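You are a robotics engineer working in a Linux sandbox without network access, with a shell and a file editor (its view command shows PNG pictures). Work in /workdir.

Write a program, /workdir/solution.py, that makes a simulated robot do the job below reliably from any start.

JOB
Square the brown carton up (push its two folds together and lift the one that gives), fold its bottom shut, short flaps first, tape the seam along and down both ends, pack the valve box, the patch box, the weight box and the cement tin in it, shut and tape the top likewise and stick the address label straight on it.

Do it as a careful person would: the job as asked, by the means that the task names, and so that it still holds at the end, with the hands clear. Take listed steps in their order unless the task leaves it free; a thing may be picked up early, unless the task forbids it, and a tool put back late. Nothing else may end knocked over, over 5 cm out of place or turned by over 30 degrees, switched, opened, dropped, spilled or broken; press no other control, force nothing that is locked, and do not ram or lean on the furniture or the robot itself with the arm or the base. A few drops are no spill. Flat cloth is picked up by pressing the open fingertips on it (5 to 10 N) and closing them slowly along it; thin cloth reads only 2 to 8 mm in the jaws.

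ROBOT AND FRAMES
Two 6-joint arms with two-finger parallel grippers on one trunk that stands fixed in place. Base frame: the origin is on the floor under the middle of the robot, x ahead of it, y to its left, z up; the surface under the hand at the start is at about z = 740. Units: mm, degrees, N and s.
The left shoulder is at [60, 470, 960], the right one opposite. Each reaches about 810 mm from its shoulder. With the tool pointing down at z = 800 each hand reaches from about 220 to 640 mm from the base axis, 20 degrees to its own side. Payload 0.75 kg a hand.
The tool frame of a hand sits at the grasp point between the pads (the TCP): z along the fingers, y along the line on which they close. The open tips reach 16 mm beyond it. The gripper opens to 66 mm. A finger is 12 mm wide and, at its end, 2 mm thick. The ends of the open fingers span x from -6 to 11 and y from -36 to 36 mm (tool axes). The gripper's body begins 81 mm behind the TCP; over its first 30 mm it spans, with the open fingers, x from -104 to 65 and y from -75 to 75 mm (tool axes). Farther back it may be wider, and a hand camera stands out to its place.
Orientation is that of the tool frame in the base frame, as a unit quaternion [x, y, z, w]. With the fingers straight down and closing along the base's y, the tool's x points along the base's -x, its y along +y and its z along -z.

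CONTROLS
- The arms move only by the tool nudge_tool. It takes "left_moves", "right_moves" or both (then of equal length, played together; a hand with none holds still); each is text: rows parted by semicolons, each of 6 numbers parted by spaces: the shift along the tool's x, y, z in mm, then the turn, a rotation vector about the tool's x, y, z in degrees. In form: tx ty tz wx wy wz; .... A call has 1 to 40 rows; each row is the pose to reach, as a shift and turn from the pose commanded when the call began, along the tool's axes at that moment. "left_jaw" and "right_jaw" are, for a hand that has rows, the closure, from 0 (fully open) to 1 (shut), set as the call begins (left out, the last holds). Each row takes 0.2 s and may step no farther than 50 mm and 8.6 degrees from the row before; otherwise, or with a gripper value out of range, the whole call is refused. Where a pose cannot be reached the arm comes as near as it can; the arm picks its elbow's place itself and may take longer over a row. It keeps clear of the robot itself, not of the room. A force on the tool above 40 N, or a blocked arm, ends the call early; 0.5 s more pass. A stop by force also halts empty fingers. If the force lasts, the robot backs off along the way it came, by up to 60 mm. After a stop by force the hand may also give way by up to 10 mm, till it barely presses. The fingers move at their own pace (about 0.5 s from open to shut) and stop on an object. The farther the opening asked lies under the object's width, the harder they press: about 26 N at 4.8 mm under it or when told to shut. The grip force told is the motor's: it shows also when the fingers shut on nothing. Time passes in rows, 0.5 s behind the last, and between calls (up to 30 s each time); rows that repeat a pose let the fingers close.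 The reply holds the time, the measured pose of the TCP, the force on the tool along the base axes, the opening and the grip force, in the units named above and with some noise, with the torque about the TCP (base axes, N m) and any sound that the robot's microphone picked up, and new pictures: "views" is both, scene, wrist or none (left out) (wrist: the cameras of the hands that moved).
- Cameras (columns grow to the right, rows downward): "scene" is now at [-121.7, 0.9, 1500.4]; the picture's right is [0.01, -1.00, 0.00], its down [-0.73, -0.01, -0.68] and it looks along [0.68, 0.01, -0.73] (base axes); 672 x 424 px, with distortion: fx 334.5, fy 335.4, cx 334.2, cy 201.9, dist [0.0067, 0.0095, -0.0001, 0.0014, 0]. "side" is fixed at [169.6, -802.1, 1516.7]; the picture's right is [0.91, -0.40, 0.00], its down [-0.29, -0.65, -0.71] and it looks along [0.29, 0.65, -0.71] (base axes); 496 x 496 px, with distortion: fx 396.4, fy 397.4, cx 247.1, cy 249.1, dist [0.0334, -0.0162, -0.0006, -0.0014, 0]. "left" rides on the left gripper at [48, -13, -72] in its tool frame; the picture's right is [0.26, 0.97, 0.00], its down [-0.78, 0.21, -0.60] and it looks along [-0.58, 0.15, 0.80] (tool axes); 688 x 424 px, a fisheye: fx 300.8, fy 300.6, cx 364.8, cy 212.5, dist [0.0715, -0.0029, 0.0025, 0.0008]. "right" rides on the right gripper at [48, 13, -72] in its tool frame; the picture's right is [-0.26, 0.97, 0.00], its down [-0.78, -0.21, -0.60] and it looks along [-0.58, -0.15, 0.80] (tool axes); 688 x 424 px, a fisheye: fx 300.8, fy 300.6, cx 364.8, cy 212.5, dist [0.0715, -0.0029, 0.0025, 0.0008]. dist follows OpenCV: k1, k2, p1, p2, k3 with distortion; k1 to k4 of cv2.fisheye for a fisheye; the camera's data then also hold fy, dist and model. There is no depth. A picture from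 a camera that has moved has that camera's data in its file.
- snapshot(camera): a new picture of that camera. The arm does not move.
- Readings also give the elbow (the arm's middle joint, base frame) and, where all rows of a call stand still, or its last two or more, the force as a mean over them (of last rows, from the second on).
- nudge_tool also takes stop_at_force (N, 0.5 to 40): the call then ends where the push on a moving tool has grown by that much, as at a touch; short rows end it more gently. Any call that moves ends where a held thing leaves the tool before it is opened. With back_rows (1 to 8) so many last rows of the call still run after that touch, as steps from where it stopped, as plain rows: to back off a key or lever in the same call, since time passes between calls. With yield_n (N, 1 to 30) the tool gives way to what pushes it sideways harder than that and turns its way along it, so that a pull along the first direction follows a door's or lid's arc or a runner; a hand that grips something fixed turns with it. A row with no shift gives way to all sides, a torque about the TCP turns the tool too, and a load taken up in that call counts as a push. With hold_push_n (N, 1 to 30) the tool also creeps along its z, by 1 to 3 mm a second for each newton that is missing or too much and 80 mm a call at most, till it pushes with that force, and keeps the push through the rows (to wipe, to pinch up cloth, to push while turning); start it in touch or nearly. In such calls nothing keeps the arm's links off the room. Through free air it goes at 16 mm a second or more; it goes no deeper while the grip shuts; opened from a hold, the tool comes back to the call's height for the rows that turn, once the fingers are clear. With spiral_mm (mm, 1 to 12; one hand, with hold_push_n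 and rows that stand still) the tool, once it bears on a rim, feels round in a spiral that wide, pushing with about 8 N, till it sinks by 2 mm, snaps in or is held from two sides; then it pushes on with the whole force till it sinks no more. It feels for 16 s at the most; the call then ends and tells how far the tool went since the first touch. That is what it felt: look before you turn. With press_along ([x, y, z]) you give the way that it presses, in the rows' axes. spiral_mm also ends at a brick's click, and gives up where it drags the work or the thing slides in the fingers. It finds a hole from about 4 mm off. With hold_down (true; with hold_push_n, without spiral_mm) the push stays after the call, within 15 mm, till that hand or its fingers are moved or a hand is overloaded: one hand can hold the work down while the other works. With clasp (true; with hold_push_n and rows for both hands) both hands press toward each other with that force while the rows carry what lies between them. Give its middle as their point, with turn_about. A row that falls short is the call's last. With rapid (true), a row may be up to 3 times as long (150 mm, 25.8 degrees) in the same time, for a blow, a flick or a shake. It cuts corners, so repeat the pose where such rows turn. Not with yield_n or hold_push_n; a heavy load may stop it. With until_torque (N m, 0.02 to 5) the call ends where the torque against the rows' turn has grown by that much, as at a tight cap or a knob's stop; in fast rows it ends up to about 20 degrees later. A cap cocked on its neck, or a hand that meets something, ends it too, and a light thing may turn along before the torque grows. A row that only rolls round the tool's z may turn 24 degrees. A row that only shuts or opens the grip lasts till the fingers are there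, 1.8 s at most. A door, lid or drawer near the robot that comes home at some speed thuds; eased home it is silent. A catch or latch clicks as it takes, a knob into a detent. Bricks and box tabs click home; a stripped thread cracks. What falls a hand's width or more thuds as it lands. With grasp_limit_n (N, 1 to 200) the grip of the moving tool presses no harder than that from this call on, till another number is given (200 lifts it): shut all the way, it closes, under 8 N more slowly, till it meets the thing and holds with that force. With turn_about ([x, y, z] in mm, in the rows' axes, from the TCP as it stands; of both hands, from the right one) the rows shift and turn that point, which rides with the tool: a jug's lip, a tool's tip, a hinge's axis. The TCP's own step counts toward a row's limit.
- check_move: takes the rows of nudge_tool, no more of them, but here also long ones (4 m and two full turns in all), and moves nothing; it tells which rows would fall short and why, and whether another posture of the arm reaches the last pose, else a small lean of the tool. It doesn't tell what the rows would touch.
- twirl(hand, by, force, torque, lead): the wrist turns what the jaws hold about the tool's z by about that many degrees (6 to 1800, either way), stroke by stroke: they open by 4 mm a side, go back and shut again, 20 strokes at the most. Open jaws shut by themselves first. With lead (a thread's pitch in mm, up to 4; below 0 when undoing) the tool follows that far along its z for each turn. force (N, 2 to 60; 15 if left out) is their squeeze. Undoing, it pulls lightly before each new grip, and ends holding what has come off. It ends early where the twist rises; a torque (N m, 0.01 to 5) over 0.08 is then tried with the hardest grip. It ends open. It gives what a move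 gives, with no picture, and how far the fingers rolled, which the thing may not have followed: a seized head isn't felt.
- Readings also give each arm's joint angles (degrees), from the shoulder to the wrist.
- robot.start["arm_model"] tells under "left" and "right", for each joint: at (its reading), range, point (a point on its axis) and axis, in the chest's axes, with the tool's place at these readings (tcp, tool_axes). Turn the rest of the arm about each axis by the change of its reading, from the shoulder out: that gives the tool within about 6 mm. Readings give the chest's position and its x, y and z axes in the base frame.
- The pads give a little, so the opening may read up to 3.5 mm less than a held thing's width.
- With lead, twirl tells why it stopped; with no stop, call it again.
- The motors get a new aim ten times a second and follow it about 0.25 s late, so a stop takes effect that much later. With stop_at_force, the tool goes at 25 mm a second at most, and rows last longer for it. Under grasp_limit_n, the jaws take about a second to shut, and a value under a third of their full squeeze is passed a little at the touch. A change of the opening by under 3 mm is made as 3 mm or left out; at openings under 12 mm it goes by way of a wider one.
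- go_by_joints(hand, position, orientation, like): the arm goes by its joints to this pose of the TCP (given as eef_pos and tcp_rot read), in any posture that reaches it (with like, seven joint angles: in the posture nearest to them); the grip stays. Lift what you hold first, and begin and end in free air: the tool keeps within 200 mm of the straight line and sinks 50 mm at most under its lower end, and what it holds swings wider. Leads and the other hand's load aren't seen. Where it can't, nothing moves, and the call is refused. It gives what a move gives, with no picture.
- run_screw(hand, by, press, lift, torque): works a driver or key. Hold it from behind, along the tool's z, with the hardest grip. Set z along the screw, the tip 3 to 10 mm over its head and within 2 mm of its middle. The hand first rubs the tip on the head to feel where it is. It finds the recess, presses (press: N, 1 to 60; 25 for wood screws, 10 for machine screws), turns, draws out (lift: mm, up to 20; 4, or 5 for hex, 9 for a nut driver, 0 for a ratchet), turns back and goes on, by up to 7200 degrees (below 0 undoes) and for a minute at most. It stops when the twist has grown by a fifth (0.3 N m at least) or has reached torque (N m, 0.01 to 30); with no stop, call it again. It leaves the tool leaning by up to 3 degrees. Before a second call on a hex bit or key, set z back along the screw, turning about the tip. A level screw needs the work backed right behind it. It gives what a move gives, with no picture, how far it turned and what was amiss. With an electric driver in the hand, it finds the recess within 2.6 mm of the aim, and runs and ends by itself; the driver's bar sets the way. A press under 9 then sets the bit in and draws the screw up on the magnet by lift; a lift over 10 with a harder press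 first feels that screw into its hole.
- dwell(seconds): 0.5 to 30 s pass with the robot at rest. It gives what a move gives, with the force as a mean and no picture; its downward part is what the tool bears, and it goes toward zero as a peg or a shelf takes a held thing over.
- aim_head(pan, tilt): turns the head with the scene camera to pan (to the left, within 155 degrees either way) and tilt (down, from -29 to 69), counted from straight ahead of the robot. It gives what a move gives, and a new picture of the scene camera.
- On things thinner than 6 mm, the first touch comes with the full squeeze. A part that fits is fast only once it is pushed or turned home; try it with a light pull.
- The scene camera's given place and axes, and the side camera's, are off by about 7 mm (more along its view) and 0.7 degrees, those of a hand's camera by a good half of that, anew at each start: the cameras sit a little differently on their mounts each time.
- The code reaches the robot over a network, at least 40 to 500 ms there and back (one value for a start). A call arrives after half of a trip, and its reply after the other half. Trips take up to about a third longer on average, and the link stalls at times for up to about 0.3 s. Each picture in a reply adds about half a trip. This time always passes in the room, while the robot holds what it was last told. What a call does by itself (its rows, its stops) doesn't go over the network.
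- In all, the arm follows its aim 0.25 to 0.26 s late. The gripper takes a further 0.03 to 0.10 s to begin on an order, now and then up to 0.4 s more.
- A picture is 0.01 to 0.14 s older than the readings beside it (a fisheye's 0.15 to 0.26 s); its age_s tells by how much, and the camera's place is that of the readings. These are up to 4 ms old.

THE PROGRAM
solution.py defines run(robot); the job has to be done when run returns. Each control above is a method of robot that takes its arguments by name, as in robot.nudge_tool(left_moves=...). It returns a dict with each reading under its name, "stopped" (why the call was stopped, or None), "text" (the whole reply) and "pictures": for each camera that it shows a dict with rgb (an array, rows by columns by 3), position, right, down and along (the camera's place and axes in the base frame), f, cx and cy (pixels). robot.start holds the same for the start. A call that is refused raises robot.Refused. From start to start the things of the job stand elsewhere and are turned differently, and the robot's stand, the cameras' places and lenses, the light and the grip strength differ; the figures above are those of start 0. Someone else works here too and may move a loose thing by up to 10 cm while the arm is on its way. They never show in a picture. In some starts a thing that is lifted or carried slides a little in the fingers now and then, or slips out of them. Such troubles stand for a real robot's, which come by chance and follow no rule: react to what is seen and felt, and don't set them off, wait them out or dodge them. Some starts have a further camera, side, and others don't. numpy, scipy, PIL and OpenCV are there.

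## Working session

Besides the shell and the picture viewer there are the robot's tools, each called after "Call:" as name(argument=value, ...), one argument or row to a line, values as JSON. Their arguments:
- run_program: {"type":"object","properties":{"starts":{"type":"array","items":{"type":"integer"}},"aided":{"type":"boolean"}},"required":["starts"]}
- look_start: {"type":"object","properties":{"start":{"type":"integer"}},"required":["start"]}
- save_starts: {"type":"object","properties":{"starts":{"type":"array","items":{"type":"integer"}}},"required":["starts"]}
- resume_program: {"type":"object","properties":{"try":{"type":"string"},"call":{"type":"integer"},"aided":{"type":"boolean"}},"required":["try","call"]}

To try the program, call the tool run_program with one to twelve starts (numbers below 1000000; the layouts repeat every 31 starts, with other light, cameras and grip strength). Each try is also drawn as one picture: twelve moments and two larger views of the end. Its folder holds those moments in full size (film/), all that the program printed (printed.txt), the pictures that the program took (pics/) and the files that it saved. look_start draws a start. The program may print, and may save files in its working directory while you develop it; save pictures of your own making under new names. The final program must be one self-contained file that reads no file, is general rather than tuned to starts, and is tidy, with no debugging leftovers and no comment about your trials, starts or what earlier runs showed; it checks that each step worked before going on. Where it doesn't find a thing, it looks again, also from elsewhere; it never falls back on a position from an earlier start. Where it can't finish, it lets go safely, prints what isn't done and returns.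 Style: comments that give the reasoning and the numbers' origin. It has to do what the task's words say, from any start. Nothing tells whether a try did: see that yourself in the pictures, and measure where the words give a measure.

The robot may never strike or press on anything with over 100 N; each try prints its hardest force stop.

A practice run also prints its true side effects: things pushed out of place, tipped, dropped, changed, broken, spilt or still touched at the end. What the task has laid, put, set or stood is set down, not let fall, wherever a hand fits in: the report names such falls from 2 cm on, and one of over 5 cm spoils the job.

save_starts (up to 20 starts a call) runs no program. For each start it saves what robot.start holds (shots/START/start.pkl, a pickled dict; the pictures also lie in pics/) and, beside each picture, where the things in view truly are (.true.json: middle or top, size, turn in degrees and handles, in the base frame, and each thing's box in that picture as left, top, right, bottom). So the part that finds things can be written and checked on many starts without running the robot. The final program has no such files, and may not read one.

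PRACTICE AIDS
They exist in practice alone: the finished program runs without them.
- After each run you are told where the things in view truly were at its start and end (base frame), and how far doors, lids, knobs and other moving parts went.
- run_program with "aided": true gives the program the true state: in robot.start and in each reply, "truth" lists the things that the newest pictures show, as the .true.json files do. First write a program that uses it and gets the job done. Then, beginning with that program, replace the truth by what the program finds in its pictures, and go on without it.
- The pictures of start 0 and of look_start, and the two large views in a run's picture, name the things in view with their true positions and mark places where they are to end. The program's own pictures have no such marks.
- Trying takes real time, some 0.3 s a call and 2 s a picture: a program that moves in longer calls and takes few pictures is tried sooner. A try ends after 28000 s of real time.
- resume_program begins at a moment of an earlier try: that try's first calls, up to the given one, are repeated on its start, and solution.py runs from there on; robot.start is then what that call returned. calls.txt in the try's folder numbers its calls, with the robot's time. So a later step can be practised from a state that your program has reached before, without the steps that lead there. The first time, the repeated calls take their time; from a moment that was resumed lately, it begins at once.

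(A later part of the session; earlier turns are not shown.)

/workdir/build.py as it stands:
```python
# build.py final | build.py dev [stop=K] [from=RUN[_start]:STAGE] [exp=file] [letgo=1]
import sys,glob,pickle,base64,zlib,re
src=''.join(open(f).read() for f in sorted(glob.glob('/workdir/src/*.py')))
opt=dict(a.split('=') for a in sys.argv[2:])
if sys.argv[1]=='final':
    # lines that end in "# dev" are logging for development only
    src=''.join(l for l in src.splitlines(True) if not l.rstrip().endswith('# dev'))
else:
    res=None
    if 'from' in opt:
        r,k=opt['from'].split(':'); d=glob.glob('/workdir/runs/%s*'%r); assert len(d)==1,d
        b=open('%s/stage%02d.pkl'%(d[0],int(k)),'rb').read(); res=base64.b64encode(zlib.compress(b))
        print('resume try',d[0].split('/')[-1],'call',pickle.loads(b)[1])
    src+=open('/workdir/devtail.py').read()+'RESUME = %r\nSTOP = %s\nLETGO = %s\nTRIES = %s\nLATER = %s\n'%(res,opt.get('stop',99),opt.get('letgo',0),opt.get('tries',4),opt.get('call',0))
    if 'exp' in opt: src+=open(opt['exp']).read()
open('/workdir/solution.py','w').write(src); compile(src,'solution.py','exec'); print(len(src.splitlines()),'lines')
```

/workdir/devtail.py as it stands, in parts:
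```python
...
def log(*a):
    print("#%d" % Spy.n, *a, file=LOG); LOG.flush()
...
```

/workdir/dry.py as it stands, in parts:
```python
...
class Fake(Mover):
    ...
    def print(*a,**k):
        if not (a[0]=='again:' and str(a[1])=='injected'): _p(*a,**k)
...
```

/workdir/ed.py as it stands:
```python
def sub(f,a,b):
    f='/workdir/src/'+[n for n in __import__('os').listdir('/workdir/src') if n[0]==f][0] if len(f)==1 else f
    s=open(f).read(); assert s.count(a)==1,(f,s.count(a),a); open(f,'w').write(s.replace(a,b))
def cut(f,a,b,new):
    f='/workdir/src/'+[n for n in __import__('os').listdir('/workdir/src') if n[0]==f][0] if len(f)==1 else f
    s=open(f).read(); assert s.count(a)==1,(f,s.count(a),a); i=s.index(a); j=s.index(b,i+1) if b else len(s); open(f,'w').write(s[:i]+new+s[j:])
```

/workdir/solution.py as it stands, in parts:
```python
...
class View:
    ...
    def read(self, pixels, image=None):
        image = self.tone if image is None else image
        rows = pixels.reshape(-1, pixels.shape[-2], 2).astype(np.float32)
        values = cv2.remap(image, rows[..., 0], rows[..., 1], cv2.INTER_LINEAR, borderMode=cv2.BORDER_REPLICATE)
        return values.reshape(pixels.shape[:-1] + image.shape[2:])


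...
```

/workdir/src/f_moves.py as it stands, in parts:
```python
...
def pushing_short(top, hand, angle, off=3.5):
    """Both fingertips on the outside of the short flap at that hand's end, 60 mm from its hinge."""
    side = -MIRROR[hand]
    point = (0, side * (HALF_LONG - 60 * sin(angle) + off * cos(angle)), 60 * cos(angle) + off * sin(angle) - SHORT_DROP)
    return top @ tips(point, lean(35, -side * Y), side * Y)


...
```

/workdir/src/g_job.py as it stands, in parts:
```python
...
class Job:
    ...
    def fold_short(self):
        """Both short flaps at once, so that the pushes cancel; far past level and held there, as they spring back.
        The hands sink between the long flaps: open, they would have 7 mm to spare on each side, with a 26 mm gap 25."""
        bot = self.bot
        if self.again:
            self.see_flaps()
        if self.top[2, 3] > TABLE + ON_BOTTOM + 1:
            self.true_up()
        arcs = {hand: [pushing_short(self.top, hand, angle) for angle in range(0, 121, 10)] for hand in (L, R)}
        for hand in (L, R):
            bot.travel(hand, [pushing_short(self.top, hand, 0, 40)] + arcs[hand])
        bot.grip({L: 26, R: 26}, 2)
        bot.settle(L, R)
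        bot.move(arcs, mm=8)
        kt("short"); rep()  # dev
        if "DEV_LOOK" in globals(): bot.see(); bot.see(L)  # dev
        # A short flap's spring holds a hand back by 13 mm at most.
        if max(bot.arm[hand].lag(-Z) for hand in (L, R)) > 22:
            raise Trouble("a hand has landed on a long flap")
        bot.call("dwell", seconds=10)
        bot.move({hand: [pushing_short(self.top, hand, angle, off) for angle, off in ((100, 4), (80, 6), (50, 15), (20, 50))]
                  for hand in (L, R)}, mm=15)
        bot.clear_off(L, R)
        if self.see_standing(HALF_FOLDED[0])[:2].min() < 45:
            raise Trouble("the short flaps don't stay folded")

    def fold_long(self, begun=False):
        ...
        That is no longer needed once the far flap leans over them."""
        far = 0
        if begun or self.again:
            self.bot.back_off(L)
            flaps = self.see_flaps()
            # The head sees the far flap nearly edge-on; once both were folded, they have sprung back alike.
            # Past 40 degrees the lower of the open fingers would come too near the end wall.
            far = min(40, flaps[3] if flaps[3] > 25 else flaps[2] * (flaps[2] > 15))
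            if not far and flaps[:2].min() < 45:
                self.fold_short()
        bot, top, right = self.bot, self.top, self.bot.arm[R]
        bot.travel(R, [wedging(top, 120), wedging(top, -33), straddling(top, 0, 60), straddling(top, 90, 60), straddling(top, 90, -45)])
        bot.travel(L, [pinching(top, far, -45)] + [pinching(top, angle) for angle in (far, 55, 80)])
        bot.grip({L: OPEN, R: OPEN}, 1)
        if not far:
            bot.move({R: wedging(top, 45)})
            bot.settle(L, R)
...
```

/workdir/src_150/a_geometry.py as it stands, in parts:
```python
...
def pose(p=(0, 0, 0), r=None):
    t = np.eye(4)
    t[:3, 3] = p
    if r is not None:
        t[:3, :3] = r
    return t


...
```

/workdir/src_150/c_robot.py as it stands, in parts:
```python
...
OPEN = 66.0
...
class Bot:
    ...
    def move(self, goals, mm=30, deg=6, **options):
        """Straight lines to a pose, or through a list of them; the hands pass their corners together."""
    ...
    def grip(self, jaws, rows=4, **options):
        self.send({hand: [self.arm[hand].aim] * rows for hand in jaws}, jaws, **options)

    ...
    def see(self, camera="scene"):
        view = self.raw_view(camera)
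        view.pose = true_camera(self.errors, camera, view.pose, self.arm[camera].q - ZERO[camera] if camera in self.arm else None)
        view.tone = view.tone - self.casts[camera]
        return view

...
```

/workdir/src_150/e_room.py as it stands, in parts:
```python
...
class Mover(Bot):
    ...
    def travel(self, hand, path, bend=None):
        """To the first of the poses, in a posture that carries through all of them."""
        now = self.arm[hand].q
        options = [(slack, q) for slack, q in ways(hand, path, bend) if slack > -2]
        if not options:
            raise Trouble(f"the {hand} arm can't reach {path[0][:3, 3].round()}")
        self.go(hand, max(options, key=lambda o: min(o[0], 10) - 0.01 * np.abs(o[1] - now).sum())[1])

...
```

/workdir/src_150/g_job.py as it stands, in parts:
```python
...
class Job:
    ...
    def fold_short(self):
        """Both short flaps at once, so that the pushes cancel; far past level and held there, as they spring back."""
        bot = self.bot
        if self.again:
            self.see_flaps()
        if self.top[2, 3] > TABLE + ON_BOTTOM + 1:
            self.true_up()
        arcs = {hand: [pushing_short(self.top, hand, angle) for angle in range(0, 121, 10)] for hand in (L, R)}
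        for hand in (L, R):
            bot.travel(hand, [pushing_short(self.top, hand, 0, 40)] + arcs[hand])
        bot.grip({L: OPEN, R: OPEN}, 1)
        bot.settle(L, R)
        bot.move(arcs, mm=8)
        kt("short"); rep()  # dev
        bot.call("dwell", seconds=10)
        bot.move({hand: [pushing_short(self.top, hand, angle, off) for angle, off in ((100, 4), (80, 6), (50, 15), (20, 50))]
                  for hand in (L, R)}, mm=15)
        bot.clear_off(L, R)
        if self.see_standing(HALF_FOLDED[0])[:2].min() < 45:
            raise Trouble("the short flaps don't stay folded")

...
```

```bash
cd /workdir; cat src/h_job.py
```

```text
    # ------------------------------------------------------------ taping

    def see_gun(self, *views):
        """Looks for the gun lying as it should: in the given pictures, and then in the head's and the right hand's."""
        gun = next((gun for gun in map(find_gun, itertools.chain(views, self.bot.views(R, RIGHT_SPOTS[:2]))) if gun is not None), None)
        if gun is not None:
            self.note_gun(gun)
        return gun is not None

    def fetching_way(self, gun):
        """Flat first; then straight to its place if there are reach and room for that, and else part of the way."""
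        def margin(path):
            return min(ease(R, path), self.room.clearance(hand_balls(R, path, 50), skip=("gun",)))

        if on_edge(gun):
            # Right side up if there is room for that.
            rolls = -np.sign(gun[2, 1]) * vec(55, 42, -55, -42)
            ways = (laying_flat(gun, along, facing, roll) for roll in rolls for along in (-225, -205, -250) for facing in (1, -1))
            return max(ways, key=lambda way: min(4, margin(way[0]), self.room.clearance(placed(way[1], GUN_BALLS), skip=("gun",))))[0]
        hands = list(itertools.product((0, 20, -20), (1, -1)))
        whole = max((fetching(gun, self.gun_home, along, *hand, extra) for along in (-270, -252, -234) for hand in hands for extra in (0, 360)),
                    key=lambda path: min(8, margin(path)))
        return whole if margin(whole) > 2 else max((pulling(gun, self.gun_home, *hand) for hand in hands), key=margin)

    def gun_is_home(self, mm=30):
        """The jaws may turn it by up to 12 degrees."""
        return self.gun_home is None or np.all(gap(self.gun @ pose(GUN_CENTRE), self.gun_home @ pose(GUN_CENTRE)) < vec(mm, 20))

    def fetch_gun(self):
        """Makes sure that the gun lies where it belongs; it may have slipped out of the hand."""
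        bot, misread = self.bot, []
        for _ in range(5):
            guns = (find_gun_anyhow(view, misread) for view in bot.views(R, RIGHT_SPOTS))
            gun = next((gun for gun in guns if gun is not None), None)
            if gun is None:
                break
            self.note_gun(gun)
            if self.gun_is_home():
                return
            bot.travel(R, self.fetching_way(gun))
            bot.grip({R: OPEN if on_edge(gun) else 50}, 3)
            closer = find_gun_anyhow(bot.see(R), misread)
            self.note_gun(gun if closer is None else closer)
            path = self.fetching_way(self.gun)
            bot.travel(R, path)
            bot.settle(R)
            bot.move({R: path[1]}, mm=12)
            del self.room.solids["gun"]
            bot.grip({R: 0}, 7, grasp_limit_n=200)
            rep("tail", [R])  # dev
            if abs(bot.arm[R].width - (34 if on_edge(self.gun) else 22)) < 5:
                bot.move({R: path[2:]}, mm=12, deg=5)
            elif on_edge(self.gun):
                misread.append(self.gun)
            bot.grip({R: OPEN if on_edge(self.gun) else 50})
            bot.move({R: backed(bot.arm[R].aim, 90)}, mm=20)
        raise Trouble("the tape gun can't be put in its place")

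    def see_held_gun(self):
        """The gun shifts in the jaws under load, so its place in them is taken anew before each stretch."""
        bot, arm = self.bot, self.bot.arm[R]
        bot.grip({R: 0}, 1)
        view, model, fits = bot.see(R), held_gun_model(arm.pose), []
        for along in (-196, -208, -184):
            guesses = grid((37, 43, 49, 55), [0], [along], (-20, -14, -8, -2), range(-8, 13, 4))
            fits += [fit_edges([view], model, guess, (4, 0.7, 5, 5, 5), (24, 12, 6, 3)) for guess in guesses]
            x, support = max(fits, key=lambda f: f[1])
            log("held", x, "%.2f" % support, "w", arm.width, "roller", (inv(self.top) @ arm.pose @ inv(on_handle(*x)))[:3, 3])  # dev
            if support > 0.72:
                break
        if support < 0.58:
            raise Trouble("the tape gun isn't seen in the hand")
        self.hold = x
        arm.carry(placed(inv(on_handle(*x)), GUN_BALLS))

    def take_gun(self):
        bot, arm = self.bot, self.bot.arm[R]
        if "gun" not in self.room.solids:
            self.fetch_gun()
        for _ in range(3):
            before = self.gun
            bot.travel(R, gun_path(before), 1)
            bot.grip({R: OPEN}, 2)
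            if not self.see_gun(bot.see(R)):
                del self.room.solids["gun"]
                raise Trouble("the tape gun isn't seen")
            if gap(before, self.gun)[0] < 30:
                break
        # Its place is where it was first found, or where someone has put it since.
        if self.gun_home is None or not self.gun_is_home(42):
            self.gun_home = self.gun
        path = gun_path(self.gun)
        bot.travel(R, path[1:], 1)
        bot.settle(R)
        bot.move({R: path[2]}, mm=12)
        bot.settle(R)
        # A light grip lets the gun swing to its stop as it is lifted; only then is it gripped hard.
        bot.grip({R: 0}, 7, grasp_limit_n=14)
        if abs(arm.width - 22) > 5:
            raise Trouble("the tape gun's handle isn't in the jaws")
        del self.room.solids["gun"]
        self.hold = USUAL_HOLD
        arm.carry(placed(inv(on_handle(*self.hold)), GUN_BALLS))
        bot.move({R: path[3]}, mm=12, rest=2)
        bot.grip({R: 0}, grasp_limit_n=200)
        self.see_held_gun()

    def put_gun_back(self):
        bot, arm = self.bot, self.bot.arm[R]
        if arm.load is not None:
            if not self.holding_shut():
                bot.clear_off(L)
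            with contextlib.suppress(Trouble):
                self.see_held_gun()
            path = laying_down(self.gun_home, self.hold)
            bot.travel(R, [shifted(path[0], 50 * Z)] + path, 1)
            bot.settle(R)
            for tool in path:
                bot.move({R: tool}, mm=8)
                if arm.lag(-Z) > 8:
                    break
            rep("laid", [R])  # dev
            arm.load = None
            bot.grip({R: OPEN})
            bot.move({R: backed(arm.aim, 90)}, mm=20)
        if self.gun_home is not None:
            self.fetch_gun()

    def roller(self):
        """Where the roller has got to on the carton."""
        return (inv(self.top) @ self.bot.arm[R].pose @ inv(on_handle(*self.hold)))[:3, 3]

    def roll(self, *stations, mm=8):
        """Takes the roller through stations (as for rolling). Tells whether tape was heard coming off."""
        bot, arm = self.bot, self.bot.arm[R]
        bot.heard.clear()
        bot.move({R: [rolling(self.top, *s) @ on_handle(*self.hold) for s in stations]}, mm=mm, deg=4)
        log(vec(*stations[-1]), "lag", self.top[:3, :3].T @ (arm.pose - arm.aim)[:3, 3], "at", self.roller(), arm.width, *self.bot.heard)  # dev
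        # As the handle twists in the jaws it pries them open, by 3 mm at some 15 degrees.
        if arm.width > arm.load_width + 3:
            raise Trouble("the tape gun has caught on something")
        return "rip" in bot.heard

    def grip_gives(self):
        return self.bot.arm[R].width > self.bot.arm[R].load_width + 0.5

    def overpressed(self, way):
        """The tape takes from 3 to 5 N on; at about twice that the carton slides. At the near end the joints'
        friction makes for 2 mm more of lag."""
        return self.bot.arm[R].lag(self.top[:3, :3] @ way) > 9 + 2 * (way[1] < 0) or self.grip_gives()

    def hover(self, *stations):
        self.roll(*stations, mm=16)
        self.bot.settle(R)
        self.see_held_gun()

    def at_far_end(self, along, height):
        """The station there. The more squarely the gun points at a wall, the harder it can press before it twists in
        the jaws; but low on the upright carton its roll would come down on the bench."""
        return -along, height, np.interp(self.top[2, 3] + height - TABLE, (66, 84), (150, 153))

    def at_near_end(self, along, height):
        """Here the hand would come down on the robot's stand, and the arm is nearly stretched. The bank lifts the
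        hand and keeps the handle's tail against the palm. Bank and swing may add up to 14 degrees; at 20 no tape takes."""
        for tilts in ((pitch, *tilt) for pitch in range(5, 20) for tilt in ((11, 8), (7, 12))):
            tools = [rolling(self.top, y, height, *tilts) @ on_handle(*self.hold) for y in (148, 125)]
            if ease(R, tools, 1) > 3 and all(ik(R, tool, self.bot.arm[R].q)[2] > BENT + 6 and self.bot.over_stand(R, tool) for tool in tools):
                break
        return along, height, *tilts

    def tape_wall(self, end, station, heights):
        """The tape takes in stretches of 20 mm. In each the roller presses harder step by step till that is heard,
        and the left hand pushes back against it; it stops if the carton slides. The gun's weight makes the arm sag.
        Where the grip gives first, the stretch gets a second go."""
        along, sag, wall, finished = 140, 6, 131, set()
        self.hover(station(148, heights[0] + sag))
        self.bot.shift({L: 8 * end * self.top[:3, 1]})
        for height in (height for height in np.repeat(heights, 2) if height not in finished):
            if self.grip_gives():
                along = 140
                self.hover(station(148, height + sag))
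            for _ in range(9):
                if self.roll(station(along, height + sag), mm=4):
                    wall = abs(self.roller()[1])
                    finished.add(height)
                    break
                if self.overpressed(-end * Y) or abs(self.roller()[1]) < wall - 5:
                    along += 2.5
                    break
                along, sag = along - 2.5, sag + np.clip(height - self.roller()[2], -2, 2)
            if not self.grip_gives():
                finished.add(height)

    def tape_along(self, height, stops):
        for along in stops:
            self.roll((along, height, 90))
            # It rolls freely with under 3 mm of lag.
            if self.bot.arm[R].lag(self.top[:3, 1]) > 8:
                raise Trouble("the roller is caught")

    def see_far_end(self):
        """The right hand's picture of the shut carton, and the carton's frame in it. That is within 2 mm of where this
        hand will find it, while the head's may be 8 mm off."""
        top = self.top
        view = self.bot.look_from(R, [at(top, (aside_by, -250, 190)) for aside_by in (0, -50, -100, -150)], at(top, -100 * Y))
        if view is None:
            raise Trouble("the carton's far end is out of reach")
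        x, support = max((fit_edges([view], shut_model(top), guess, (6, 6, 2, 3), (16, 8, 4, 2))
                          for guess in grid([0], (-8, 0, 8), [0], [2])), key=lambda f: f[1])
        log("far end", x, "%.2f" % support)  # dev
        return view, top @ level(*x) if support > 0.2 else top

    def hold_for_taping(self):
        """If the folding has pushed the carton out of the gun's reach, it is let go, slid back and shut again."""
        if self.holding_shut():
            self.see_standing(SHUT, doubt=0)
        if not self.holding_shut() or ease(R, taping_path(self.top), 1) < 2 * self.again:
            self.bot.back_off(L)
            self.see_flaps(SHUT, HALF_FOLDED[2])
            if self.shut:
                self.hold_shut()
            else:
                self.fold_long(begun=True)
        self.bot.move({L: holding_seam(self.top, -55)}, mm=8)

    def lay_tape(self):
        bot = self.bot
        if self.again:
            self.put_gun_back()
        bot.clear_off(R)
        self.hold_for_taping()
        top = self.top = at_level(self.see_far_end()[1], self.top[2, 3] - TABLE)
        self.take_gun()
        bot.travel(R, taping_path(top, self.hold), 1)
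        self.see_held_gun()
        self.tape_wall(-1, self.at_far_end, TAPE_HEIGHTS[::-1])
        self.hover((-148, -4, 140), (-146, 10, 115), (-136, 38, 100), (-113, 35, 90))
        for height in range(14, -10, -2):
            if self.roll((-113, height, 90), mm=4) or self.overpressed(-Z):
                break
        height -= 4
        self.tape_along(height, (-113, -95, -35))
        # The roller holds the flaps while the left hand changes over.
        bot.shift({L: 110 * Z}, mm=15)
        bot.grip({L: 0}, 1)
        bot.travel(L, [holding_aside(top, 50), holding_aside(top, -40)])
        bot.move({L: holding_aside(top, -40)}, mm=8)
        self.tape_along(height, (35, 110))
        self.roll((120, 30, 85), (146, 20, 55), mm=12)
        self.tape_wall(1, self.at_near_end, TAPE_HEIGHTS)
        kt("taped")  # dev
        # Drawn away from the carton, the tape parts at the blade.
        self.roll((146, -24, 22), (158, 0, 50), (160, 110, 70), mm=12)
        bot.shift({L: 100 * Z}, mm=15)

    def tape_is_whole(self):
        """The head sees the top and the near end; the right hand looks at the far end, and at the top once more."""
        bot = self.bot
        bot.clear_off(L, R)
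        self.see_standing(SHUT, HALF_FOLDED[2])
        if not self.shut:
            return False
        spots = np.vstack([grid([0], np.linspace(-110, 110, 12), [2]), grid([0], (125, -125), (-12, -31))])
        marks = np.array([tape_marks(view, top, spots) for view, top in ((bot.see(), self.top), self.see_far_end())])
        log("tape", (100 * marks).round())  # dev
        return marks.max(0)[:12].min() > 0.04 and marks.max(0)[12:].min() > 0.2

    def finish_taping(self):
        """A gap in the tape gets a second strip over it."""
        for strips in range(3):
            self.put_gun_back()
            if self.tape_is_whole():
                return
            if strips < 2:
                print("Taping again, as the tape has a gap.")
                self.lay_tape()
        raise Trouble("the tape has a gap")

    # ------------------------------------------------------------ moving the carton

    def clasp(self, hands, steps, jaws):
        """Takes the carton between the hands and through some steps. hands(*step, mm off the walls) gives their poses."""
        bot, way = self.bot, steps[0][0][:3, 1]

        def poses(some, out):
            return {hand: [hands(*step, out)[hand] for step in some] for hand in (L, R)}

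        bot.grip(jaws, 1)
        for hand, beside in poses(steps, 18).items():
            bot.travel(hand, [shifted(beside[0], 70 * Z)] + beside + poses(steps[-1:], -10)[hand])
        bot.move(poses(steps[:1], 18), mm=20)
        bot.settle(L, R)
        # 13 mm of give between the two arms clasps with about 10 N. With the joints' friction on top of it,
        # much more would read as a force stop; so the clasp is also eased for the last step.
        for out in range(-3, -22, -2):
            bot.move(poses(steps[:1], out), mm=6, rest=1)
            give = sum(arm.lag(MIRROR[hand] * way) for hand, arm in bot.arm.items())
            log("give", out, round(give, 1), *[arm.force for arm in bot.arm.values()])  # dev
            if give > 8:
                break
        else:
            raise Trouble("the carton isn't between the hands")
        out -= (13 - give) / 2
        held = poses(steps[:-1], out)
        bot.move({hand: held[hand] + poses(steps[-1:], out + 1.5)[hand] for hand in (L, R)}, mm=10, deg=5, rest=1)
        kt("carried"); rep()  # dev
        bot.move(poses(steps[-1:], 18), mm=5)
        bot.shift({L: 70 * Z, R: 70 * Z}, mm=12)

    def true_up(self):
        """The standing carton may have sheared, and its flaps would then jam. It is held for 5 s some way past square."""
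        for k in range(5):
            if abs(self.skew) < 5 + k / 2:
                return
            past = np.clip(-(0.3 + 0.2 * k) * self.skew, -15, 15)
            axis = at_level(self.top, ON_FLAPS - 24)
            self.clasp(truing, [(axis, twist, askew_for_reach(axis)) for twist in [self.skew] + [past] * 25 + [0]], {L: OPEN, R: 0})
            self.see_flaps()
        raise Trouble("the carton won't stand square")

    def slide_to(self, spot, flaps):
        """Slides the standing carton over the bench."""
        height = self.top[2, 3] - TABLE
        goal = at_level(spot, height)
        for slides in range(5):
            self.bot.clear_off(L, R)
            self.see_standing(flaps, doubt=1)
            far, turn = gap(self.top, goal)
            # The arms have some 25 mm and 6 degrees of play round each place, and a correction may itself go astray.
            play = 20 + 4 * slides if slides else 16
            if far < play and turn < play / 4:
                return
            route = sliding(self.top, goal) if far > (play if slides else 50) else [self.top, goal]
            route = [at_level(frame, height - 24) for frame in route]
            askews = [askew_for_reach(axis) for axis in route]
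            # The full carton lines up with the hands. The empty one sticks to their tips, and would follow if they turned back.
            if len(self.goods) == len(SIZES):
                askews = np.minimum.accumulate(askews)
            route = [axis @ pose(r=rot(Z, askew)) for axis, askew in zip(route, askews)]
            self.clasp(shoving, [(axis,) for axis in chain(route, 40, 10)], {L: 0, R: OPEN})
            self.note_standing(goal, FLAP * cos(flaps[0]))
        raise Trouble("the carton won't slide to its place")

    def see_roll(self):
        """By how many degrees the taped carton is still to be turned over."""
        self.bot.clear_off(L, R)
        view, down, up = self.bot.see(), at_level(self.top, ON_FLAPS), at_level(self.top, ON_BOTTOM)
        fits = {180: self.fit_standing(view, down, [SHUT], 2), 0: self.fit_standing(view, up, [UPRIGHT], 2),
                90: locate(view, half_turned_model, [(*up[:2, 3], yaw_of(up))], (108, 108), 30, (8, 8, 3))}
        # Both ways up have much the same outline, so the light on the upper end has a say.
        even = looks_shut(view, level(*fits[0][0][:3], down[2, 3]))
        log("turned", even, {k: (f[0][:3], round(f[1], 2)) for k, f in fits.items()})  # dev
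        roll = max(fits, key=lambda roll: fits[roll][1] - 0.08 * (roll == (0 if even else 180)))
        self.note_standing(level(*fits[roll][0][:3], (down if roll else up)[2, 3]) @ pose(24 * X * (roll == 90)), FLAP * (roll == 0))
        return roll

    def turn_over(self):
        roll = self.see_roll() if self.again else 180
        if roll == 180:
            self.slide_to(self.packing_spot, SHUT)
        if roll:
            # With the tips far apart, only one of them would bear if the hand is a degree askew.
            self.clasp(turning, turning_steps(self.top, roll), {L: 0, R: 26})
            if self.see_roll():
                raise Trouble("the carton hasn't turned over")

    # ------------------------------------------------------------ packing

    def pack(self, name):
        bot = self.bot
        if name not in self.goods:
            return
        self.slide_to(self.packing_spot, UPRIGHT)
        # A good that has slipped or been moved may first need a better place, and the carton out of the way for that.
        if not self.packing(self.goods[name], self.top):
            if not self.parking(self.goods[name], self.top, False):
                self.slide_back()
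            self.rearrange(lambda good: good.name == name, self.top)
            self.slide_to(self.packing_spot, UPRIGHT)
        top = self.take(name, lambda good: self.packing(good, self.top))
        path = packing_path(top, *self.carried[:2])
        bot.travel(L, path)
        bot.settle(L)
        # The hand has 15 mm to spare between the long flaps. If it lands on the edge of one, it tries to either side.
        for inward in (0, 9, -9):
            above, tool = (shifted(p, -inward * np.sign(SLOTS[name][0]) * top[:3, 0]) for p in path[1:])
            bot.move({L: [above, shifted(tool, 25 * Z)]}, mm=14)
            log("lowered", inward, "lag %.1f" % bot.arm[L].lag(-Z), bot.arm[L].force)  # dev
            if bot.arm[L].lag(-Z) < 8:
                break
        else:
            raise Trouble("the hand doesn't fit between the flaps")
        bot.settle(L)
        bot.move({L: shifted(tool, -2 * Z)}, mm=6, rest=1)
        rep("put", [L])  # dev
        self.release()
        bot.move({L: [above, path[0]]}, mm=16)
        self.see_good(name)
        if name in self.goods:
            raise Trouble(f"the {name} isn't in the carton")

    def slide_back(self):
        """The flaps are lower now, so the hand that folds them needs more room from the robot's own stand."""
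        self.taping_spot = level(max(400, self.taping_spot[0, 3]), self.taping_spot[1, 3], 40, TABLE + ON_BOTTOM)
        self.slide_to(self.taping_spot, UPRIGHT)

    # ------------------------------------------------------------ the label

    def see_label(self):
        label = find_label(self.bot.see(), FEEDER_TOP, LABEL_WHITE, 0, lambda p: p[0] > 400 and on_bench(p))
        if label is None:
            raise Trouble("the label isn't seen on its feeder")
        log("label", label[:2, 3], round(yaw_of(label), 1))  # dev
        self.label = label
        self.room.solids.update(feeder_solids(label))

    def take_label(self):
        """The fingers come askew by the twist; without it, the wrist would be straight over the carton."""
        bot = self.bot

        def margin(choice):
            path = peeling(self.label, *choice)
            return min(self.room.clearance(hand_balls(L, path[:3], 26), skip=("feeder", "nook")), ease(L, path), ease(L, sticking(self.top, choice[1])))

        for _ in range(3):
            bot.clear_off(L)
            self.see_label()
            choice = max(itertools.product((20, 30), (-38, -30, -22, 0, 15, 22)), key=margin)
            bot.travel(L, peeling(self.label, *choice))
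            bot.grip({L: 26}, 3)
            x, support = fit_edges([bot.see(L)], label_model(FEEDER_TOP), (*self.label[:2, 3], yaw_of(self.label)), (4, 4, 2), (14, 8, 4))
            log("label way", choice, round(margin(choice)), x, "%.2f" % support)  # dev
            if support > 0.3:
                break
        path = peeling(level(*x, FEEDER_TOP) if support > 0.3 else self.label, *choice)
        for tool in path[1:3]:
            bot.move({L: tool}, mm=10)
            bot.settle(L)
        bot.grip({L: 0}, 6, grasp_limit_n=200)
        bot.move({L: path[3:]}, mm=6)
        bot.arm[L].carry(points_as_balls([(0, 0, 60)], 10))
        self.twist = choice[1]

    def see_held_label(self):
        """The label's turn and shift in the left fingers, as the right hand's camera sees it hanging."""
        bot, top = self.bot, self.top
        bot.grip({R: OPEN}, 1)
        bot.travel(L, sticking(top, self.twist))
        for along, height in ((125, 85), (140, 70), (110, 100)):
            bot.travel(R, [dabbing(top, along, height), dabbing(top, 45, 0), dabbing(top, -50, 0)])
            bot.settle(L, R)
            bot.grip({L: 0}, 1)
            view, pinch = bot.see(R), bot.arm[L].pose @ inv(on_label(0, self.twist)) @ pose((15 - LABEL_HALF[0]) * X)
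            x, support = max((fit_edges([view], held_label_model(pinch), guess, (6, 6, 8, 6), (24, 12, 6, 3))
                              for guess in grid((-6, 6), [0], (-12, 0, 12), (10, 17))), key=lambda f: f[1])
            log("held label", x, "%.2f" % support)  # dev
            if support > 0.45:
                return x[2], x[1]
        # If it is still on its feeder, the fingers have missed it.
        bot.clear_off(R, L)
        self.see_label()
        bot.arm[L].load = None
        raise Trouble("the label isn't in the fingers")

    def stick_label(self):
        bot = self.bot
        if self.label is None:
            return
        if bot.arm[L].load is None:
            bot.clear_off(L, R)
            self.see_standing(SHUT)
            self.take_label()
        top = self.top
        turn, across = self.see_held_label()
        path = sticking(top, self.twist - turn, -across)
        bot.grip({R: 46}, 1)
        bot.move({L: path[0]})
        bot.settle(L)
        self.label = bot.arm[L].load = None
        bot.move({L: path[1:]}, mm=5)
        # The right hand presses the label down, and holds it while the left finger is drawn off the glue.
        # It dabs with about 10 N, as a wipe would drag the carton along.
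        dabs = [[dabbing(top, along, height) for height in (12, -6, -6, 12)] for along in range(50, -51, -10)]
        bot.move({R: sum(dabs[:5], []) + dabs[5][:3]}, mm=9)
        bot.move({L: shifted(path[-1], 5 * Z)}, jaws={L: 14}, rest=3)
        bot.move({L: [shifted(path[-1], top[:3, :3] @ d) for d in ((0, 35, 7), (0, 65, 90))]}, mm=8)
        bot.move({R: dabs[5][3:] + sum(dabs[6:], []) + [dabbing(top, -50, 70)]}, mm=9)

    def check_label(self):
        bot = self.bot
        bot.clear_off(L, R)
        self.see_standing(SHUT)
        place = label_place(self.top)
        label = find_label(bot.see(), place[2, 3], LABEL_SHEET, yaw_of(place), lambda p: norm((p - place[:3, 3])[:2]) < 60)
        if label is None:
            raise Trouble("the label isn't seen on the carton")
        log("stuck", (inv(place) @ label)[:2, 3], wrap(yaw_of(label) - yaw_of(place), 180), Spy.T.get("address label"))  # dev
        if abs(wrap(yaw_of(label) - yaw_of(place), 180)) > 8:
            raise Trouble("the label is askew")


def run(robot):
    job = Job(robot)
    steps = job.steps()
    for k, (_, step) in enumerate(steps):
        try:
            job.attempt(step)
        except Exception as trouble:
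            job.let_go()
            print(f"Stopped, as {trouble}. Not done: {'; '.join(words for words, _ in steps[k:])}.")
            return
    print("Done: the carton is packed, taped and labelled.")
```

```bash
cd /workdir
cat > e300.py <<'EOF'
from ed import *
sub('g', '''far past level and held there, as they spring back.
        The hands sink between the long flaps: open, they would have 7 mm to spare on each side, with a 26 mm gap 25."""''', '''far past level and held there, as they spring back."""''')
sub('g', '''        arcs = {hand: [pushing_short(self.top, hand, angle) for angle in range(0, 121, 10)] for hand in (L, R)}
        for hand in (L, R):
            bot.travel(hand, [pushing_short(self.top, hand, 0, 40)] + arcs[hand])
        bot.grip({L: 26, R: 26}, 2)
''', '''        # The grippers' 150 mm rails sink between the long flaps. The arms come to rest a little short of their aim,
        # so that lies 3 mm beyond the middle; further tries go to either side of it.
        top = self.top @ pose((3, 9, -3)[self.again % 3] * X)
        arcs = {hand: [pushing_short(top, hand, angle) for angle in range(0, 121, 10)] for hand in (L, R)}
        for hand in (L, R):
            bot.travel(hand, [pushing_short(top, hand, 0, 40)] + arcs[hand])
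        bot.grip({L: OPEN, R: OPEN}, 1)
''')
sub('g', '''        if "DEV_LOOK" in globals(): bot.see(); bot.see(L)  # dev
''', '')
sub('g', '''        bot.move({hand: [pushing_short(self.top, hand, angle, off) for angle, off in ((100, 4), (80, 6), (50, 15), (20, 50))]''', '''        bot.move({hand: [pushing_short(top, hand, angle, off) for angle, off in ((100, 4), (80, 6), (50, 15), (20, 50))]''')
sub('g', '''            if not far and flaps[:2].min() < 45:''', '''            if not far and flaps[:2].min() < 50:''')
EOF
python3 e300.py; diff src_150/g_job.py src/g_job.py; diff src_150/f_moves.py src/f_moves.py;  diff src_150/d_things.py src/d_things.py; diff src_150/b_view.py src/b_view.py; cat dryall.sh
```

```text
546c546,549
<         arcs = {hand: [pushing_short(self.top, hand, angle) for angle in range(0, 121, 10)] for hand in (L, R)}
---
>         # The grippers' 150 mm rails sink between the long flaps. The arms come to rest a little short of their aim,
>         # so that lies 3 mm beyond the middle; further tries go to either side of it.
>         top = self.top @ pose((3, 9, -3)[self.again % 3] * X)
>         arcs = {hand: [pushing_short(top, hand, angle) for angle in range(0, 121, 10)] for hand in (L, R)}
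548c551
<             bot.travel(hand, [pushing_short(self.top, hand, 0, 40)] + arcs[hand])
---
>             bot.travel(hand, [pushing_short(top, hand, 0, 40)] + arcs[hand])
552a556,558
>         # A short flap's spring holds a hand back by 13 mm at most.
>         if max(bot.arm[hand].lag(-Z) for hand in (L, R)) > 22:
>             raise Trouble("a hand has landed on a long flap")
554c560
<         bot.move({hand: [pushing_short(self.top, hand, angle, off) for angle, off in ((100, 4), (80, 6), (50, 15), (20, 50))]
---
>         bot.move({hand: [pushing_short(top, hand, angle, off) for angle, off in ((100, 4), (80, 6), (50, 15), (20, 50))]
570c576
<             if not far and flaps[:2].min() < 45:
---
>             if not far and flaps[:2].min() < 50:
75c75
<     """Both open fingertips on the outside of the short flap at that hand's end, 60 mm from its hinge."""
---
>     """Both fingertips on the outside of the short flap at that hand's end, 60 mm from its hinge."""
73,75c73,81
< # How a fallen gun comes to rest: on either side, or on its edge, on any two of its roll, its nose and its handle's tail.
< GUN_RESTS = [pose(height * Z, rot(Y, -pitch) @ rot(X, roll))
<              for height, pitch, roll in ((29, 0, 0), (29, 0, 180), (142, 20, -90), (14, -48, -90), (14, 7, 90))]
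---
> HUB_FACE = np.vstack([ring(-105, 59, radius, [25], 10) for radius in (10, 24)])
> ROLL = np.vstack([ring(-105, 59, radius, (-20, 20), 20) for radius in (30, 46)])
> # Upside down, the side plate covers the roll's inner half and the handle's front, and the handle's tail sinks.
> PLATE = np.vstack([grid((-165, -140, -115, -90), (22, 38, 54), [-28]), grid((-70, -50), (12, 28), [-28])])
> HANDLE_UNDER_PLATE = block((-295, -183), (22, 44), (-9, 25))
> # How a fallen gun comes to rest (height, pitch, roll), and which colour then shows where: it lies on either side, or
> # stands on its edge, on any two of its roll, its nose and its handle's tail. In glare the roll is as pale as the wood.
> GUN_RESTS = [((29, 0, 0), "red", HUB_FACE), ((29, 0, 180), "metal", PLATE), ((29, 0, 180), "orange", ROLL[ROLL[:, 1] > 65]),
>              ((142, 20, -90), "orange", ROLL), ((14, -48, -90), "orange", ROLL), ((14, 7, 90), "orange", ROLL)]
148,153c154,158
<     """The gun's frame, or None. Its handle leaves ten ways for it to rest, and the roll's orange tells which.
<     Of a lying roll only the outer half counts, as a plate covers the rest from one side. In doubt, it lies.
<     From one eye, two ways of standing on edge may look alike; misread lists frames at which the jaws found nothing."""
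<     roll, outlines, found = np.vstack([ring(-105, 59, radius, (-20, 20), 20) for radius in (30, 46)]), blobs(view, "red"), []
<     for rest, heading in itertools.product(GUN_RESTS, (0, 180)):
<         rest = pose(r=rot(Z, heading)) @ rest
---
>     """The gun's frame, or None. Its handle leaves ten ways for it to rest, and the colours round it tell which; in doubt,
>     it lies. From one eye, two ways of standing on edge may look alike; misread lists frames at which the jaws found nothing."""
>     outlines, found = blobs(view, "red"), []
>     for ((height, pitch, roll), colour, points), heading in itertools.product(GUN_RESTS, (0, 180)):
>         rest, mask = pose(height * Z, rot(Z, heading) @ rot(Y, -pitch) @ rot(X, roll)), colour_mask(view, colour).astype(np.uint8)
155,159c160,166
<         for miss, frame in fit_patches(view, outlines, at(rest, HANDLE), TABLE, lambda p: p[1] < -50, (0, 60, 120)):
<             pixels = view.pixel(at(frame @ rest, roll if on_edge(rest) else roll[roll[:, 1] > 65]))
<             orange = np.mean(view.holds(pixels) & (view.read(pixels)[:, :2].sum(1) > WOOD.sum() + 0.15))
<             if miss < 5 and orange > 0.6 and all(gap(frame @ rest, wrong)[1] > 25 for wrong in misread):
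<                 found.append((orange - miss / 20 - 0.15 * on_edge(rest), frame @ rest))
---
>         handle = at(rest, HANDLE_UNDER_PLATE if roll == 180 else HANDLE)
>         for miss, frame in fit_patches(view, outlines, handle, TABLE, lambda p: p[1] < -50 and 150 < p[0] < 750, (0, 60, 120)):
>             gun = frame @ rest
>             pixels = view.pixel(at(gun, points))
>             share = np.mean(view.holds(pixels) & (view.read(pixels, mask) > 0))
>             if miss < 5 and share > 0.6 and at(gun, GUN_CENTRE)[0] > 240 and all(gap(gun, wrong)[1] > 25 for wrong in misread):
>                 found.append((share - miss / 20 - 0.15 * on_edge(gun), gun))
98a99,100
>             "metal": (light > -0.35) & (u + v < 0.25),
>             "orange": u + v > WOOD.sum() + 0.15,
#!/bin/bash
cd /workdir
python3 dry.py $1 $(seq 0 15) > /tmp/d1.txt 2>&1 & python3 dry.py $1 $(seq 16 30) > /tmp/d2.txt 2>&1; wait
cat /tmp/d1.txt /tmp/d2.txt | sed "s/(look: [^)]*) //" > /tmp/d.txt
grep -v calls /tmp/d.txt | sed 's/, [0-9]*)/)/g' | sort | uniq -c | sort -rn | cut -c1-200 | head -${2:-20}
grep calls /tmp/d.txt | sed 's/.*worst//; s/ [0-9]*s$//' | sort | uniq -c | sort -k2 | head -8
```

```bash
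cd /workdir; cat > e301.py <<'EOF'
from ed import *
sub('g', '''        # The grippers' 150 mm rails sink between the long flaps. The arms come to rest a little short of their aim,
        # so that lies 3 mm beyond the middle; further tries go to either side of it.
''', '''        # The grippers' 150 mm rails sink between the long flaps, which stand 164 mm apart. The clear way lies some
        # 3 mm beyond where the head sees their middle; further tries go 6 mm to either side of it.
''')
EOF
python3 e301.py; grep -h -A3 "^short" runs/13*_start*/log.txt runs/14*_start*/log.txt | head -20; python3 build.py dev tries=6 letgo=1; time ./dryall.sh
```

```text
2903 lines
     29 again: a hand has landed on a long flap [('fold_short')]
     29 Trying again, as a hand has landed on a long flap.
      6 again: no room to square the carton up [('make_room'), ('plan')]
      5 Trying again, as no room to square the carton up.
      5 Trying again, as a finger has landed on the valve box.
      5 Trying again, as a finger has landed on the cement tin.
      4 again: a finger has landed on the valve box [('make_room'), ('rearrange'), ('take')]
      3 again: a finger has landed on the cement tin [('pack'), ('take')]
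      2 again: a finger has landed on the cement tin [('make_room'), ('rearrange'), ('take')]
      1 again: a finger has landed on the weight box [('pack'), ('take')]
      1 again: a finger has landed on the valve box [('pack'), ('take')]
      1 again: a finger has landed on the patch box [('pack'), ('take')]
      1 Trying again, as a finger has landed on the weight box.
      1 Trying again, as a finger has landed on the patch box.
      1 8 FAILED make room no room to square the carton up
     28  (0, 'left', ['fold_long', 'move'])
      2  (2, 'left', ['fold_long', 'move'])
      1  (36, 'left', ['<lambda>', 'back_off'])
real	3m17.224s
user	6m26.561s
sys	0m1.304s
```

```bash
cd /workdir; cat dry.py | head -150; grep -n -i -A2 "short" runs/140_start109/log.txt | head -30
```

```text
# whole job, kinematics only, with stubbed eyes: python3 dry.py [faults=N] layouts...
exec(open('t0.py').read())
import traceback,random
class Spy: T={}; n=0
def log(*a):
    if str(a[0])=="tight route": print(*a[:2],[f.name for f in traceback.extract_stack() if f.filename=="src"][1:3])
def carton_words(): return ''
def rep(*a): pass
def kt(*a): pass
real=dict(locate=locate,fit_edges=fit_edges,find_good=find_good,find_gun=find_gun,find_label=find_label,find_fallen_gun=find_fallen_gun,tape_marks=tape_marks)
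def caller(*names): return next((f.name for f in traceback.extract_stack()[::-1] if f.name in names),None)
class Fake(Mover):
    def __init__(s,v,faults):
        s.arm={h:Arm(h) for h in(L,R)}; s.room=Room(); s.v=v; s.heard=[]; s.errors=0; s.n=0; s.faults=faults; s.reply={}; s.worst=(99,)
        for h,a in s.arm.items(): a.q=vec(10,-15,95,0,45,0); a.pose=a.aim=a.told=a.read=fk(h,a.q); a.force=np.zeros(3); a.width=66
    def survey(s): pass
    def see(s,camera='scene'): return s.v
    def jump(s,h,q): a=s.arm[h]; a.q=q; a.pose=a.aim=a.told=fk(h,q)
    def send(s,paths,*x,**k):
        for h,p in paths.items():
            a=s.arm[h]; qs=follow(h,p,a.q)
            if qs:
                m=min(min(slack_of_posture(h,q) for q in qs),s.room.clearance(hand_balls(h,p,a.jaw),only=('stand',))+3)
                s.worst=min(s.worst,(round(m),h,[f.name for f in traceback.extract_stack() if f.filename=='src'][1:3])); a.next=qs[-1]
        Mover.send(s,paths,*x,**k)
    def call(s,control,**k):
        s.n+=1
        for h,a in s.arm.items():
            a.q=getattr(a,'next',a.q) if h+'_moves' in k else a.q; a.pose=a.aim
            if caller('hold_shut','lay_tape','fold_long') and h==L and J.top is not None and -60<at(inv(J.top)@a.aim,TIP*Z)[2]<0 and a.aim[2,2]<-.4:
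                a.pose=shifted(a.aim,-at(inv(J.top)@a.aim,TIP*Z)[2]*Z)
            if h+'_jaw' in k: a.width=a.jaw or {'take':45,'take_gun':22,'fetch_gun':22,'see_held_gun':22}.get(caller('take','take_gun','fetch_gun','see_held_gun'),3)
        if s.n in s.faults:
            for a in s.arm.values():
                if random.random()<.6 and a.load is not None and a.load_width>5: a.load=None; W['fallen']=a.hand==R
            raise Trouble('injected')
Arm.lag=lambda s,way: 0 if caller('tape_along') or (caller('take') or caller('pack','clasp')=='pack') and random.random()<.9 else random.uniform(0,30)
def looks_shut(v,t): return bool(caller('tape_is_whole','stick_label','check_label') or caller('see_roll','turn_over') and not W.get('up') or caller('hold_for_taping') and not caller('fold_long') and random.random()<.5)
def dry(n,nf):
    global J,W
    globals().update(real); W={}
    v=load(f'shots/{n}/pics/000_scene'); J=Job.__new__(Job); M=Mover; globals()['Mover']=lambda r:Fake(v,set(random.sample(range(5,520),nf))); J.__init__(None); globals()['Mover']=M
    old=pickle.load(open(f'/tmp/job{n}.pkl','rb'))
    def look():
        J.flat,J.label,J.gun,J.room.solids,J.room.front,J.room.left=old.flat,old.label,old.gun,old.room.solids,old.room.front,old.room.left
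        J.room.solids.update(feeder_solids(old.label))
        for k,f in old.goods.items(): J.note_good(Good(k,SIZES[k],f))
        def loc(view,model,guesses,*a):
            g=np.array(guesses[-2 if len(guesses)==4 and len(guesses[0])==4 else 0],float); sup=.6
            if caller('see_roll') and len(g)==8 and g[4]==0 and W.get('up'): sup=.8
            return g,sup+(.1 if caller('fit_standing') and caller('stands') and W.get('stood') else 0)
        def good(view,name,*a):
            g=J.goods[name]; return [(1,g.moved(at_level(J.top,0)) if W.get(name) else g)]
        def gun(view): return None if W.get('fallen') else J.gun_home if J.gun_home is not None else J.gun
        def fallen(view): W['fallen']=False; return level(400,-650,30,769)@pose(r=rot(X,180))@pose((141.5,-50.5,0))
        globals().update(locate=loc,fit_edges=lambda v,m,x,*a:(np.array((49,-1,-195,-10) if caller('see_held_gun') else (0,0,0,12) if caller('see_held_label') else x,float),.8),find_good=good,find_gun=gun,find_fallen_gun=fallen,
            find_label=lambda v,h,*a:old.label if h==FEEDER_TOP else label_place(J.top),tape_marks=lambda v,t,s:np.ones(len(s)))
    def after(name,f):
        m=getattr(J,name); setattr(J,name,lambda *a,**k:(f(*a,**k) if name=='release' else None,m(*a,**k),f(*a,**k) if name!='release' else None)[1])
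    after('tip_up',lambda:W.update(stood=1)); after('clasp',lambda h,*a:W.update(up=W.get('up') or h is turning)); after('release',lambda:W.update({J.carried[0].name:caller('set_down') is None}))
    if nf==0:
        try: J.look_round()
        except Trouble as e: print('(look:',e,')',end=' ')
    J.look_round=look; t=time.time()
    for w,step in J.steps():
        try: J.attempt(step)
        except Trouble as e: print(n,'FAILED',w,e); J.let_go(); break
    print(n,'calls',J.bot.n,'worst',J.bot.worst,'%.0fs'%(time.time()-t))
nf=next((int(a[7:]) for a in sys.argv[1:] if a.startswith('faults=')),0)
if nf:
    _p=print
    def print(*a,**k):
        if not (a[0]=='again:' and str(a[1])=='injected'): _p(*a,**k)
for n in [int(a) for a in sys.argv[1:] if a.isdigit()]: dry(n,nf)
63:#177 short K [ 397.3 -177.3  876.3] yaw 41.0 l_z -0.00 h_z -1.00 th 88 lb=108 rb=118 fb=-1 kb=-1 lt=0 rt=0 ft=0
64-#177  l at [ 351.5 -118.9  920.9] err [ 3.3  0.7 11.7] [-1.  -0.8  0.3] F [  9.7 -22.2   3.3] w 66.0
65-#177  r at [ 445.6 -236.5  910.8] err [-1.1  2.8  1.6] [ 0.4  0.1 -0.2] F [0.6 1.8 8. ] w 65.5
--
67:#182 === done 5 fold the bottom's short flaps cpu 1 t None
68-#184 flip left [  10.   -15.    95.     0.   -25.  -155.1] False
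69-#193 wedged K [ 397.8 -176.7  877.1] yaw 40.9 l_z -0.01 h_z -1.00 th 88 lb=91 rb=102 fb=-1 kb=-1 rt=0 ft=0 kt=1
--
231:#478 short K [ 415.3 -172.5  792.3] yaw 36.6 l_z 0.00 h_z 1.00 th 88 lb=89 rb=89 kb=90 lt=110 rt=116 ft=0
232-#478  l at [ 372.6 -111.   834.4] err [ 2.9 -1.6  9.3] [-1.  -0.3  0.6] F [ 1.4 -5.2  7.4] w 65.8
233-#478  r at [ 459.4 -231.3  828.1] err [-1.7  3.2  2.9] [ 0.8 -0.4  0.4] F [-10.7  -1.    7. ] w 66.0
--
235:#483 === done 15 fold the top's short flaps cpu 1 t None
236-#485 flip left [  10.   -15.    95.     0.   -25.  -160.9] False
237-#494 wedged K [ 415.5 -172.5  792.4] yaw 36.5 l_z 0.00 h_z 1.00 th 88 lb=89 rb=89 fb=90 kb=90 lt=95 rt=99 ft=0 kt=1
--
300:#576 nudge_tool  right hand out of reach, approached as far as the arm can: row 1 (row 1: the arm would meet the robot's body; short by 6.0 mm and 1.0 degrees)
301-#578 held [  49.2   -0.5 -198.3   -9.6   -0.3] 0.74 w 22.0 roller [ -4.2 146.8   2.7]
302-#580 [140.  -3.   6.   7.  12.] lag [-0.6  3.9  5.2] at [  1.  145.6  -3.1] 22.0
```

```bash
cd /workdir; python3 - <<'EOF'
import re,glob
v=[]
for f in glob.glob('runs/1[0-9][0-9]_start*/log.txt'):
    L=open(f).read().split('\n')
    for i,l in enumerate(L):
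        if re.match(r'#\d+ short K',l):
            z=[]
            for m in L[i+1:i+3]:
                e=re.search(r'err \[([^\]]*)\]',m)
                if e: z.append(float(e.group(1).split()[2]))
            if z: v.append((max(z),f))
v.sort(); print(len(v)); print([ (a,b[5:-8]) for a,b in v[-14:]])
EOF
python3 build.py final; python3 lint.py; wc -l solution.py; cp solution.py final_154.py; rm -rf src_154; cp -r src src_154
```

```text
167
[(11.4, '127_start78'), (11.5, '113_start3'), (11.5, '126_start70'), (11.7, '113_start10'), (11.7, '140_start109'), (11.8, '112_start9'), (11.8, '126_start72'), (12.0, '124_start62'), (12.2, '118_start58'), (12.3, '126_start71'), (12.3, '127_start79'), (13.0, '130_start97'), (13.3, '112_start11'), (43.0, '153_start130')]
2732 lines
2732 solution.py
```

```bash
cd /workdir; grep -n "===\|again\|slip\|left the\|thud" runs/153_start132/log.txt | head -30; sed -n '215,226p' runs/153_start132/calls.txt | cut -c1-220; ls runs/153_start132 | head -30; cat build.py | head -80
```

```text
1:#34 === done 0 calibrate cpu 33 t None
10:#48 === done 1 find the things cpu 2 t None
20:#65 === done 2 make room cpu 4 t 107.2
39:#112 === done 3 square the carton up cpu 2 t None
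53:#145 === done 4 stand it up cpu 4 t None
60:#160 === done 5 fold the bottom's short flaps cpu 1 t None
85:#200 === done 6 fold the bottom's long flaps cpu 1 t 396.9
92:#219 nudge_tool stopped in row 6 (right hand): the held thing left the tool; the commanded pose is now the  [-1.4, 4.5, 1.0] [-1.0, 0.1, -0.8]
93:#219 PRINT again: the right hand has lost what it held [('lay_tape', 2498), ('travel', 1268), ('go', 1260)]
94:#219 PRINT Trying again, as the right hand has lost what it held.
98:#228 PRINT again: the right arm can't reach [ 996. -213.  874.] [('lay_tape', 2493), ('put_gun_back', 2391), ('fetch_gun', 2309)]
99:#228 PRINT Trying again, as the right arm can't reach [ 996. -213.  874.].
101:#250 PRINT again: the tape gun can't be put in its place [('lay_tape', 2493), ('put_gun_back', 2391), ('fetch_gun', 2321)]
102:#250 PRINT Trying again, as the tape gun can't be put in its place.
104:#271 PRINT again: the tape gun can't be put in its place [('lay_tape', 2493), ('put_gun_back', 2391), ('fetch_gun', 2321)]
105:#271 PRINT Trying again, as the tape gun can't be put in its place.
107:#292 PRINT again: the tape gun can't be put in its place [('lay_tape', 2493), ('put_gun_back', 2391), ('fetch_gun', 2321)]
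108:#292 PRINT Trying again, as the tape gun can't be put in its place.
110:#313 PRINT again: the tape gun can't be put in its place [('lay_tape', 2493), ('put_gun_back', 2391), ('fetch_gun', 2321)]
215 422.3 s nudge_tool
216 423.7 s nudge_tool
217 424.5 s nudge_tool
218 424.5 s snapshot
219 428.0 s nudge_tool
220 429.8 s nudge_tool
221 431.1 s nudge_tool
222 432.9 s nudge_tool
223 433.7 s go_by_joints
224 435.5 s nudge_tool
225 435.6 s snapshot
226 441.5 s nudge_tool
calls.txt
film
film.png
log.txt
pics
printed.txt
s037_scene.pkl
s037_scene.png
s038_scene.pkl
s038_scene.png
s040_scene.pkl
s040_scene.png
s042_scene.pkl
s042_scene.png
s044_scene.pkl
s044_scene.png
s046_scene.pkl
s046_scene.png
s048_scene.pkl
s048_scene.png
s051_left.pkl
s051_left.png
s068_scene.pkl
s068_scene.png
s076_scene.pkl
s076_scene.png
s099_scene.pkl
s099_scene.png
s101_scene.pkl
s101_scene.png
# build.py final | build.py dev [stop=K] [from=RUN[_start]:STAGE] [exp=file] [letgo=1]
import sys,glob,pickle,base64,zlib,re
src=''.join(open(f).read() for f in sorted(glob.glob('/workdir/src/*.py')))
opt=dict(a.split('=') for a in sys.argv[2:])
if sys.argv[1]=='final':
    # lines that end in "# dev" are logging for development only
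    src=''.join(l for l in src.splitlines(True) if not l.rstrip().endswith('# dev'))
else:
    res=None
    if 'from' in opt:
        r,k=opt['from'].split(':'); d=glob.glob('/workdir/runs/%s*'%r); assert len(d)==1,d
        b=open('%s/stage%02d.pkl'%(d[0],int(k)),'rb').read(); res=base64.b64encode(zlib.compress(b))
        print('resume try',d[0].split('/')[-1],'call',pickle.loads(b)[1])
    src+=open('/workdir/devtail.py').read()+'RESUME = %r\nSTOP = %s\nLETGO = %s\nTRIES = %s\nLATER = %s\n'%(res,opt.get('stop',99),opt.get('letgo',0),opt.get('tries',4),opt.get('call',0))
    if 'exp' in opt: src+=open(opt['exp']).read()
open('/workdir/solution.py','w').write(src); compile(src,'solution.py','exec'); print(len(src.splitlines()),'lines')
```

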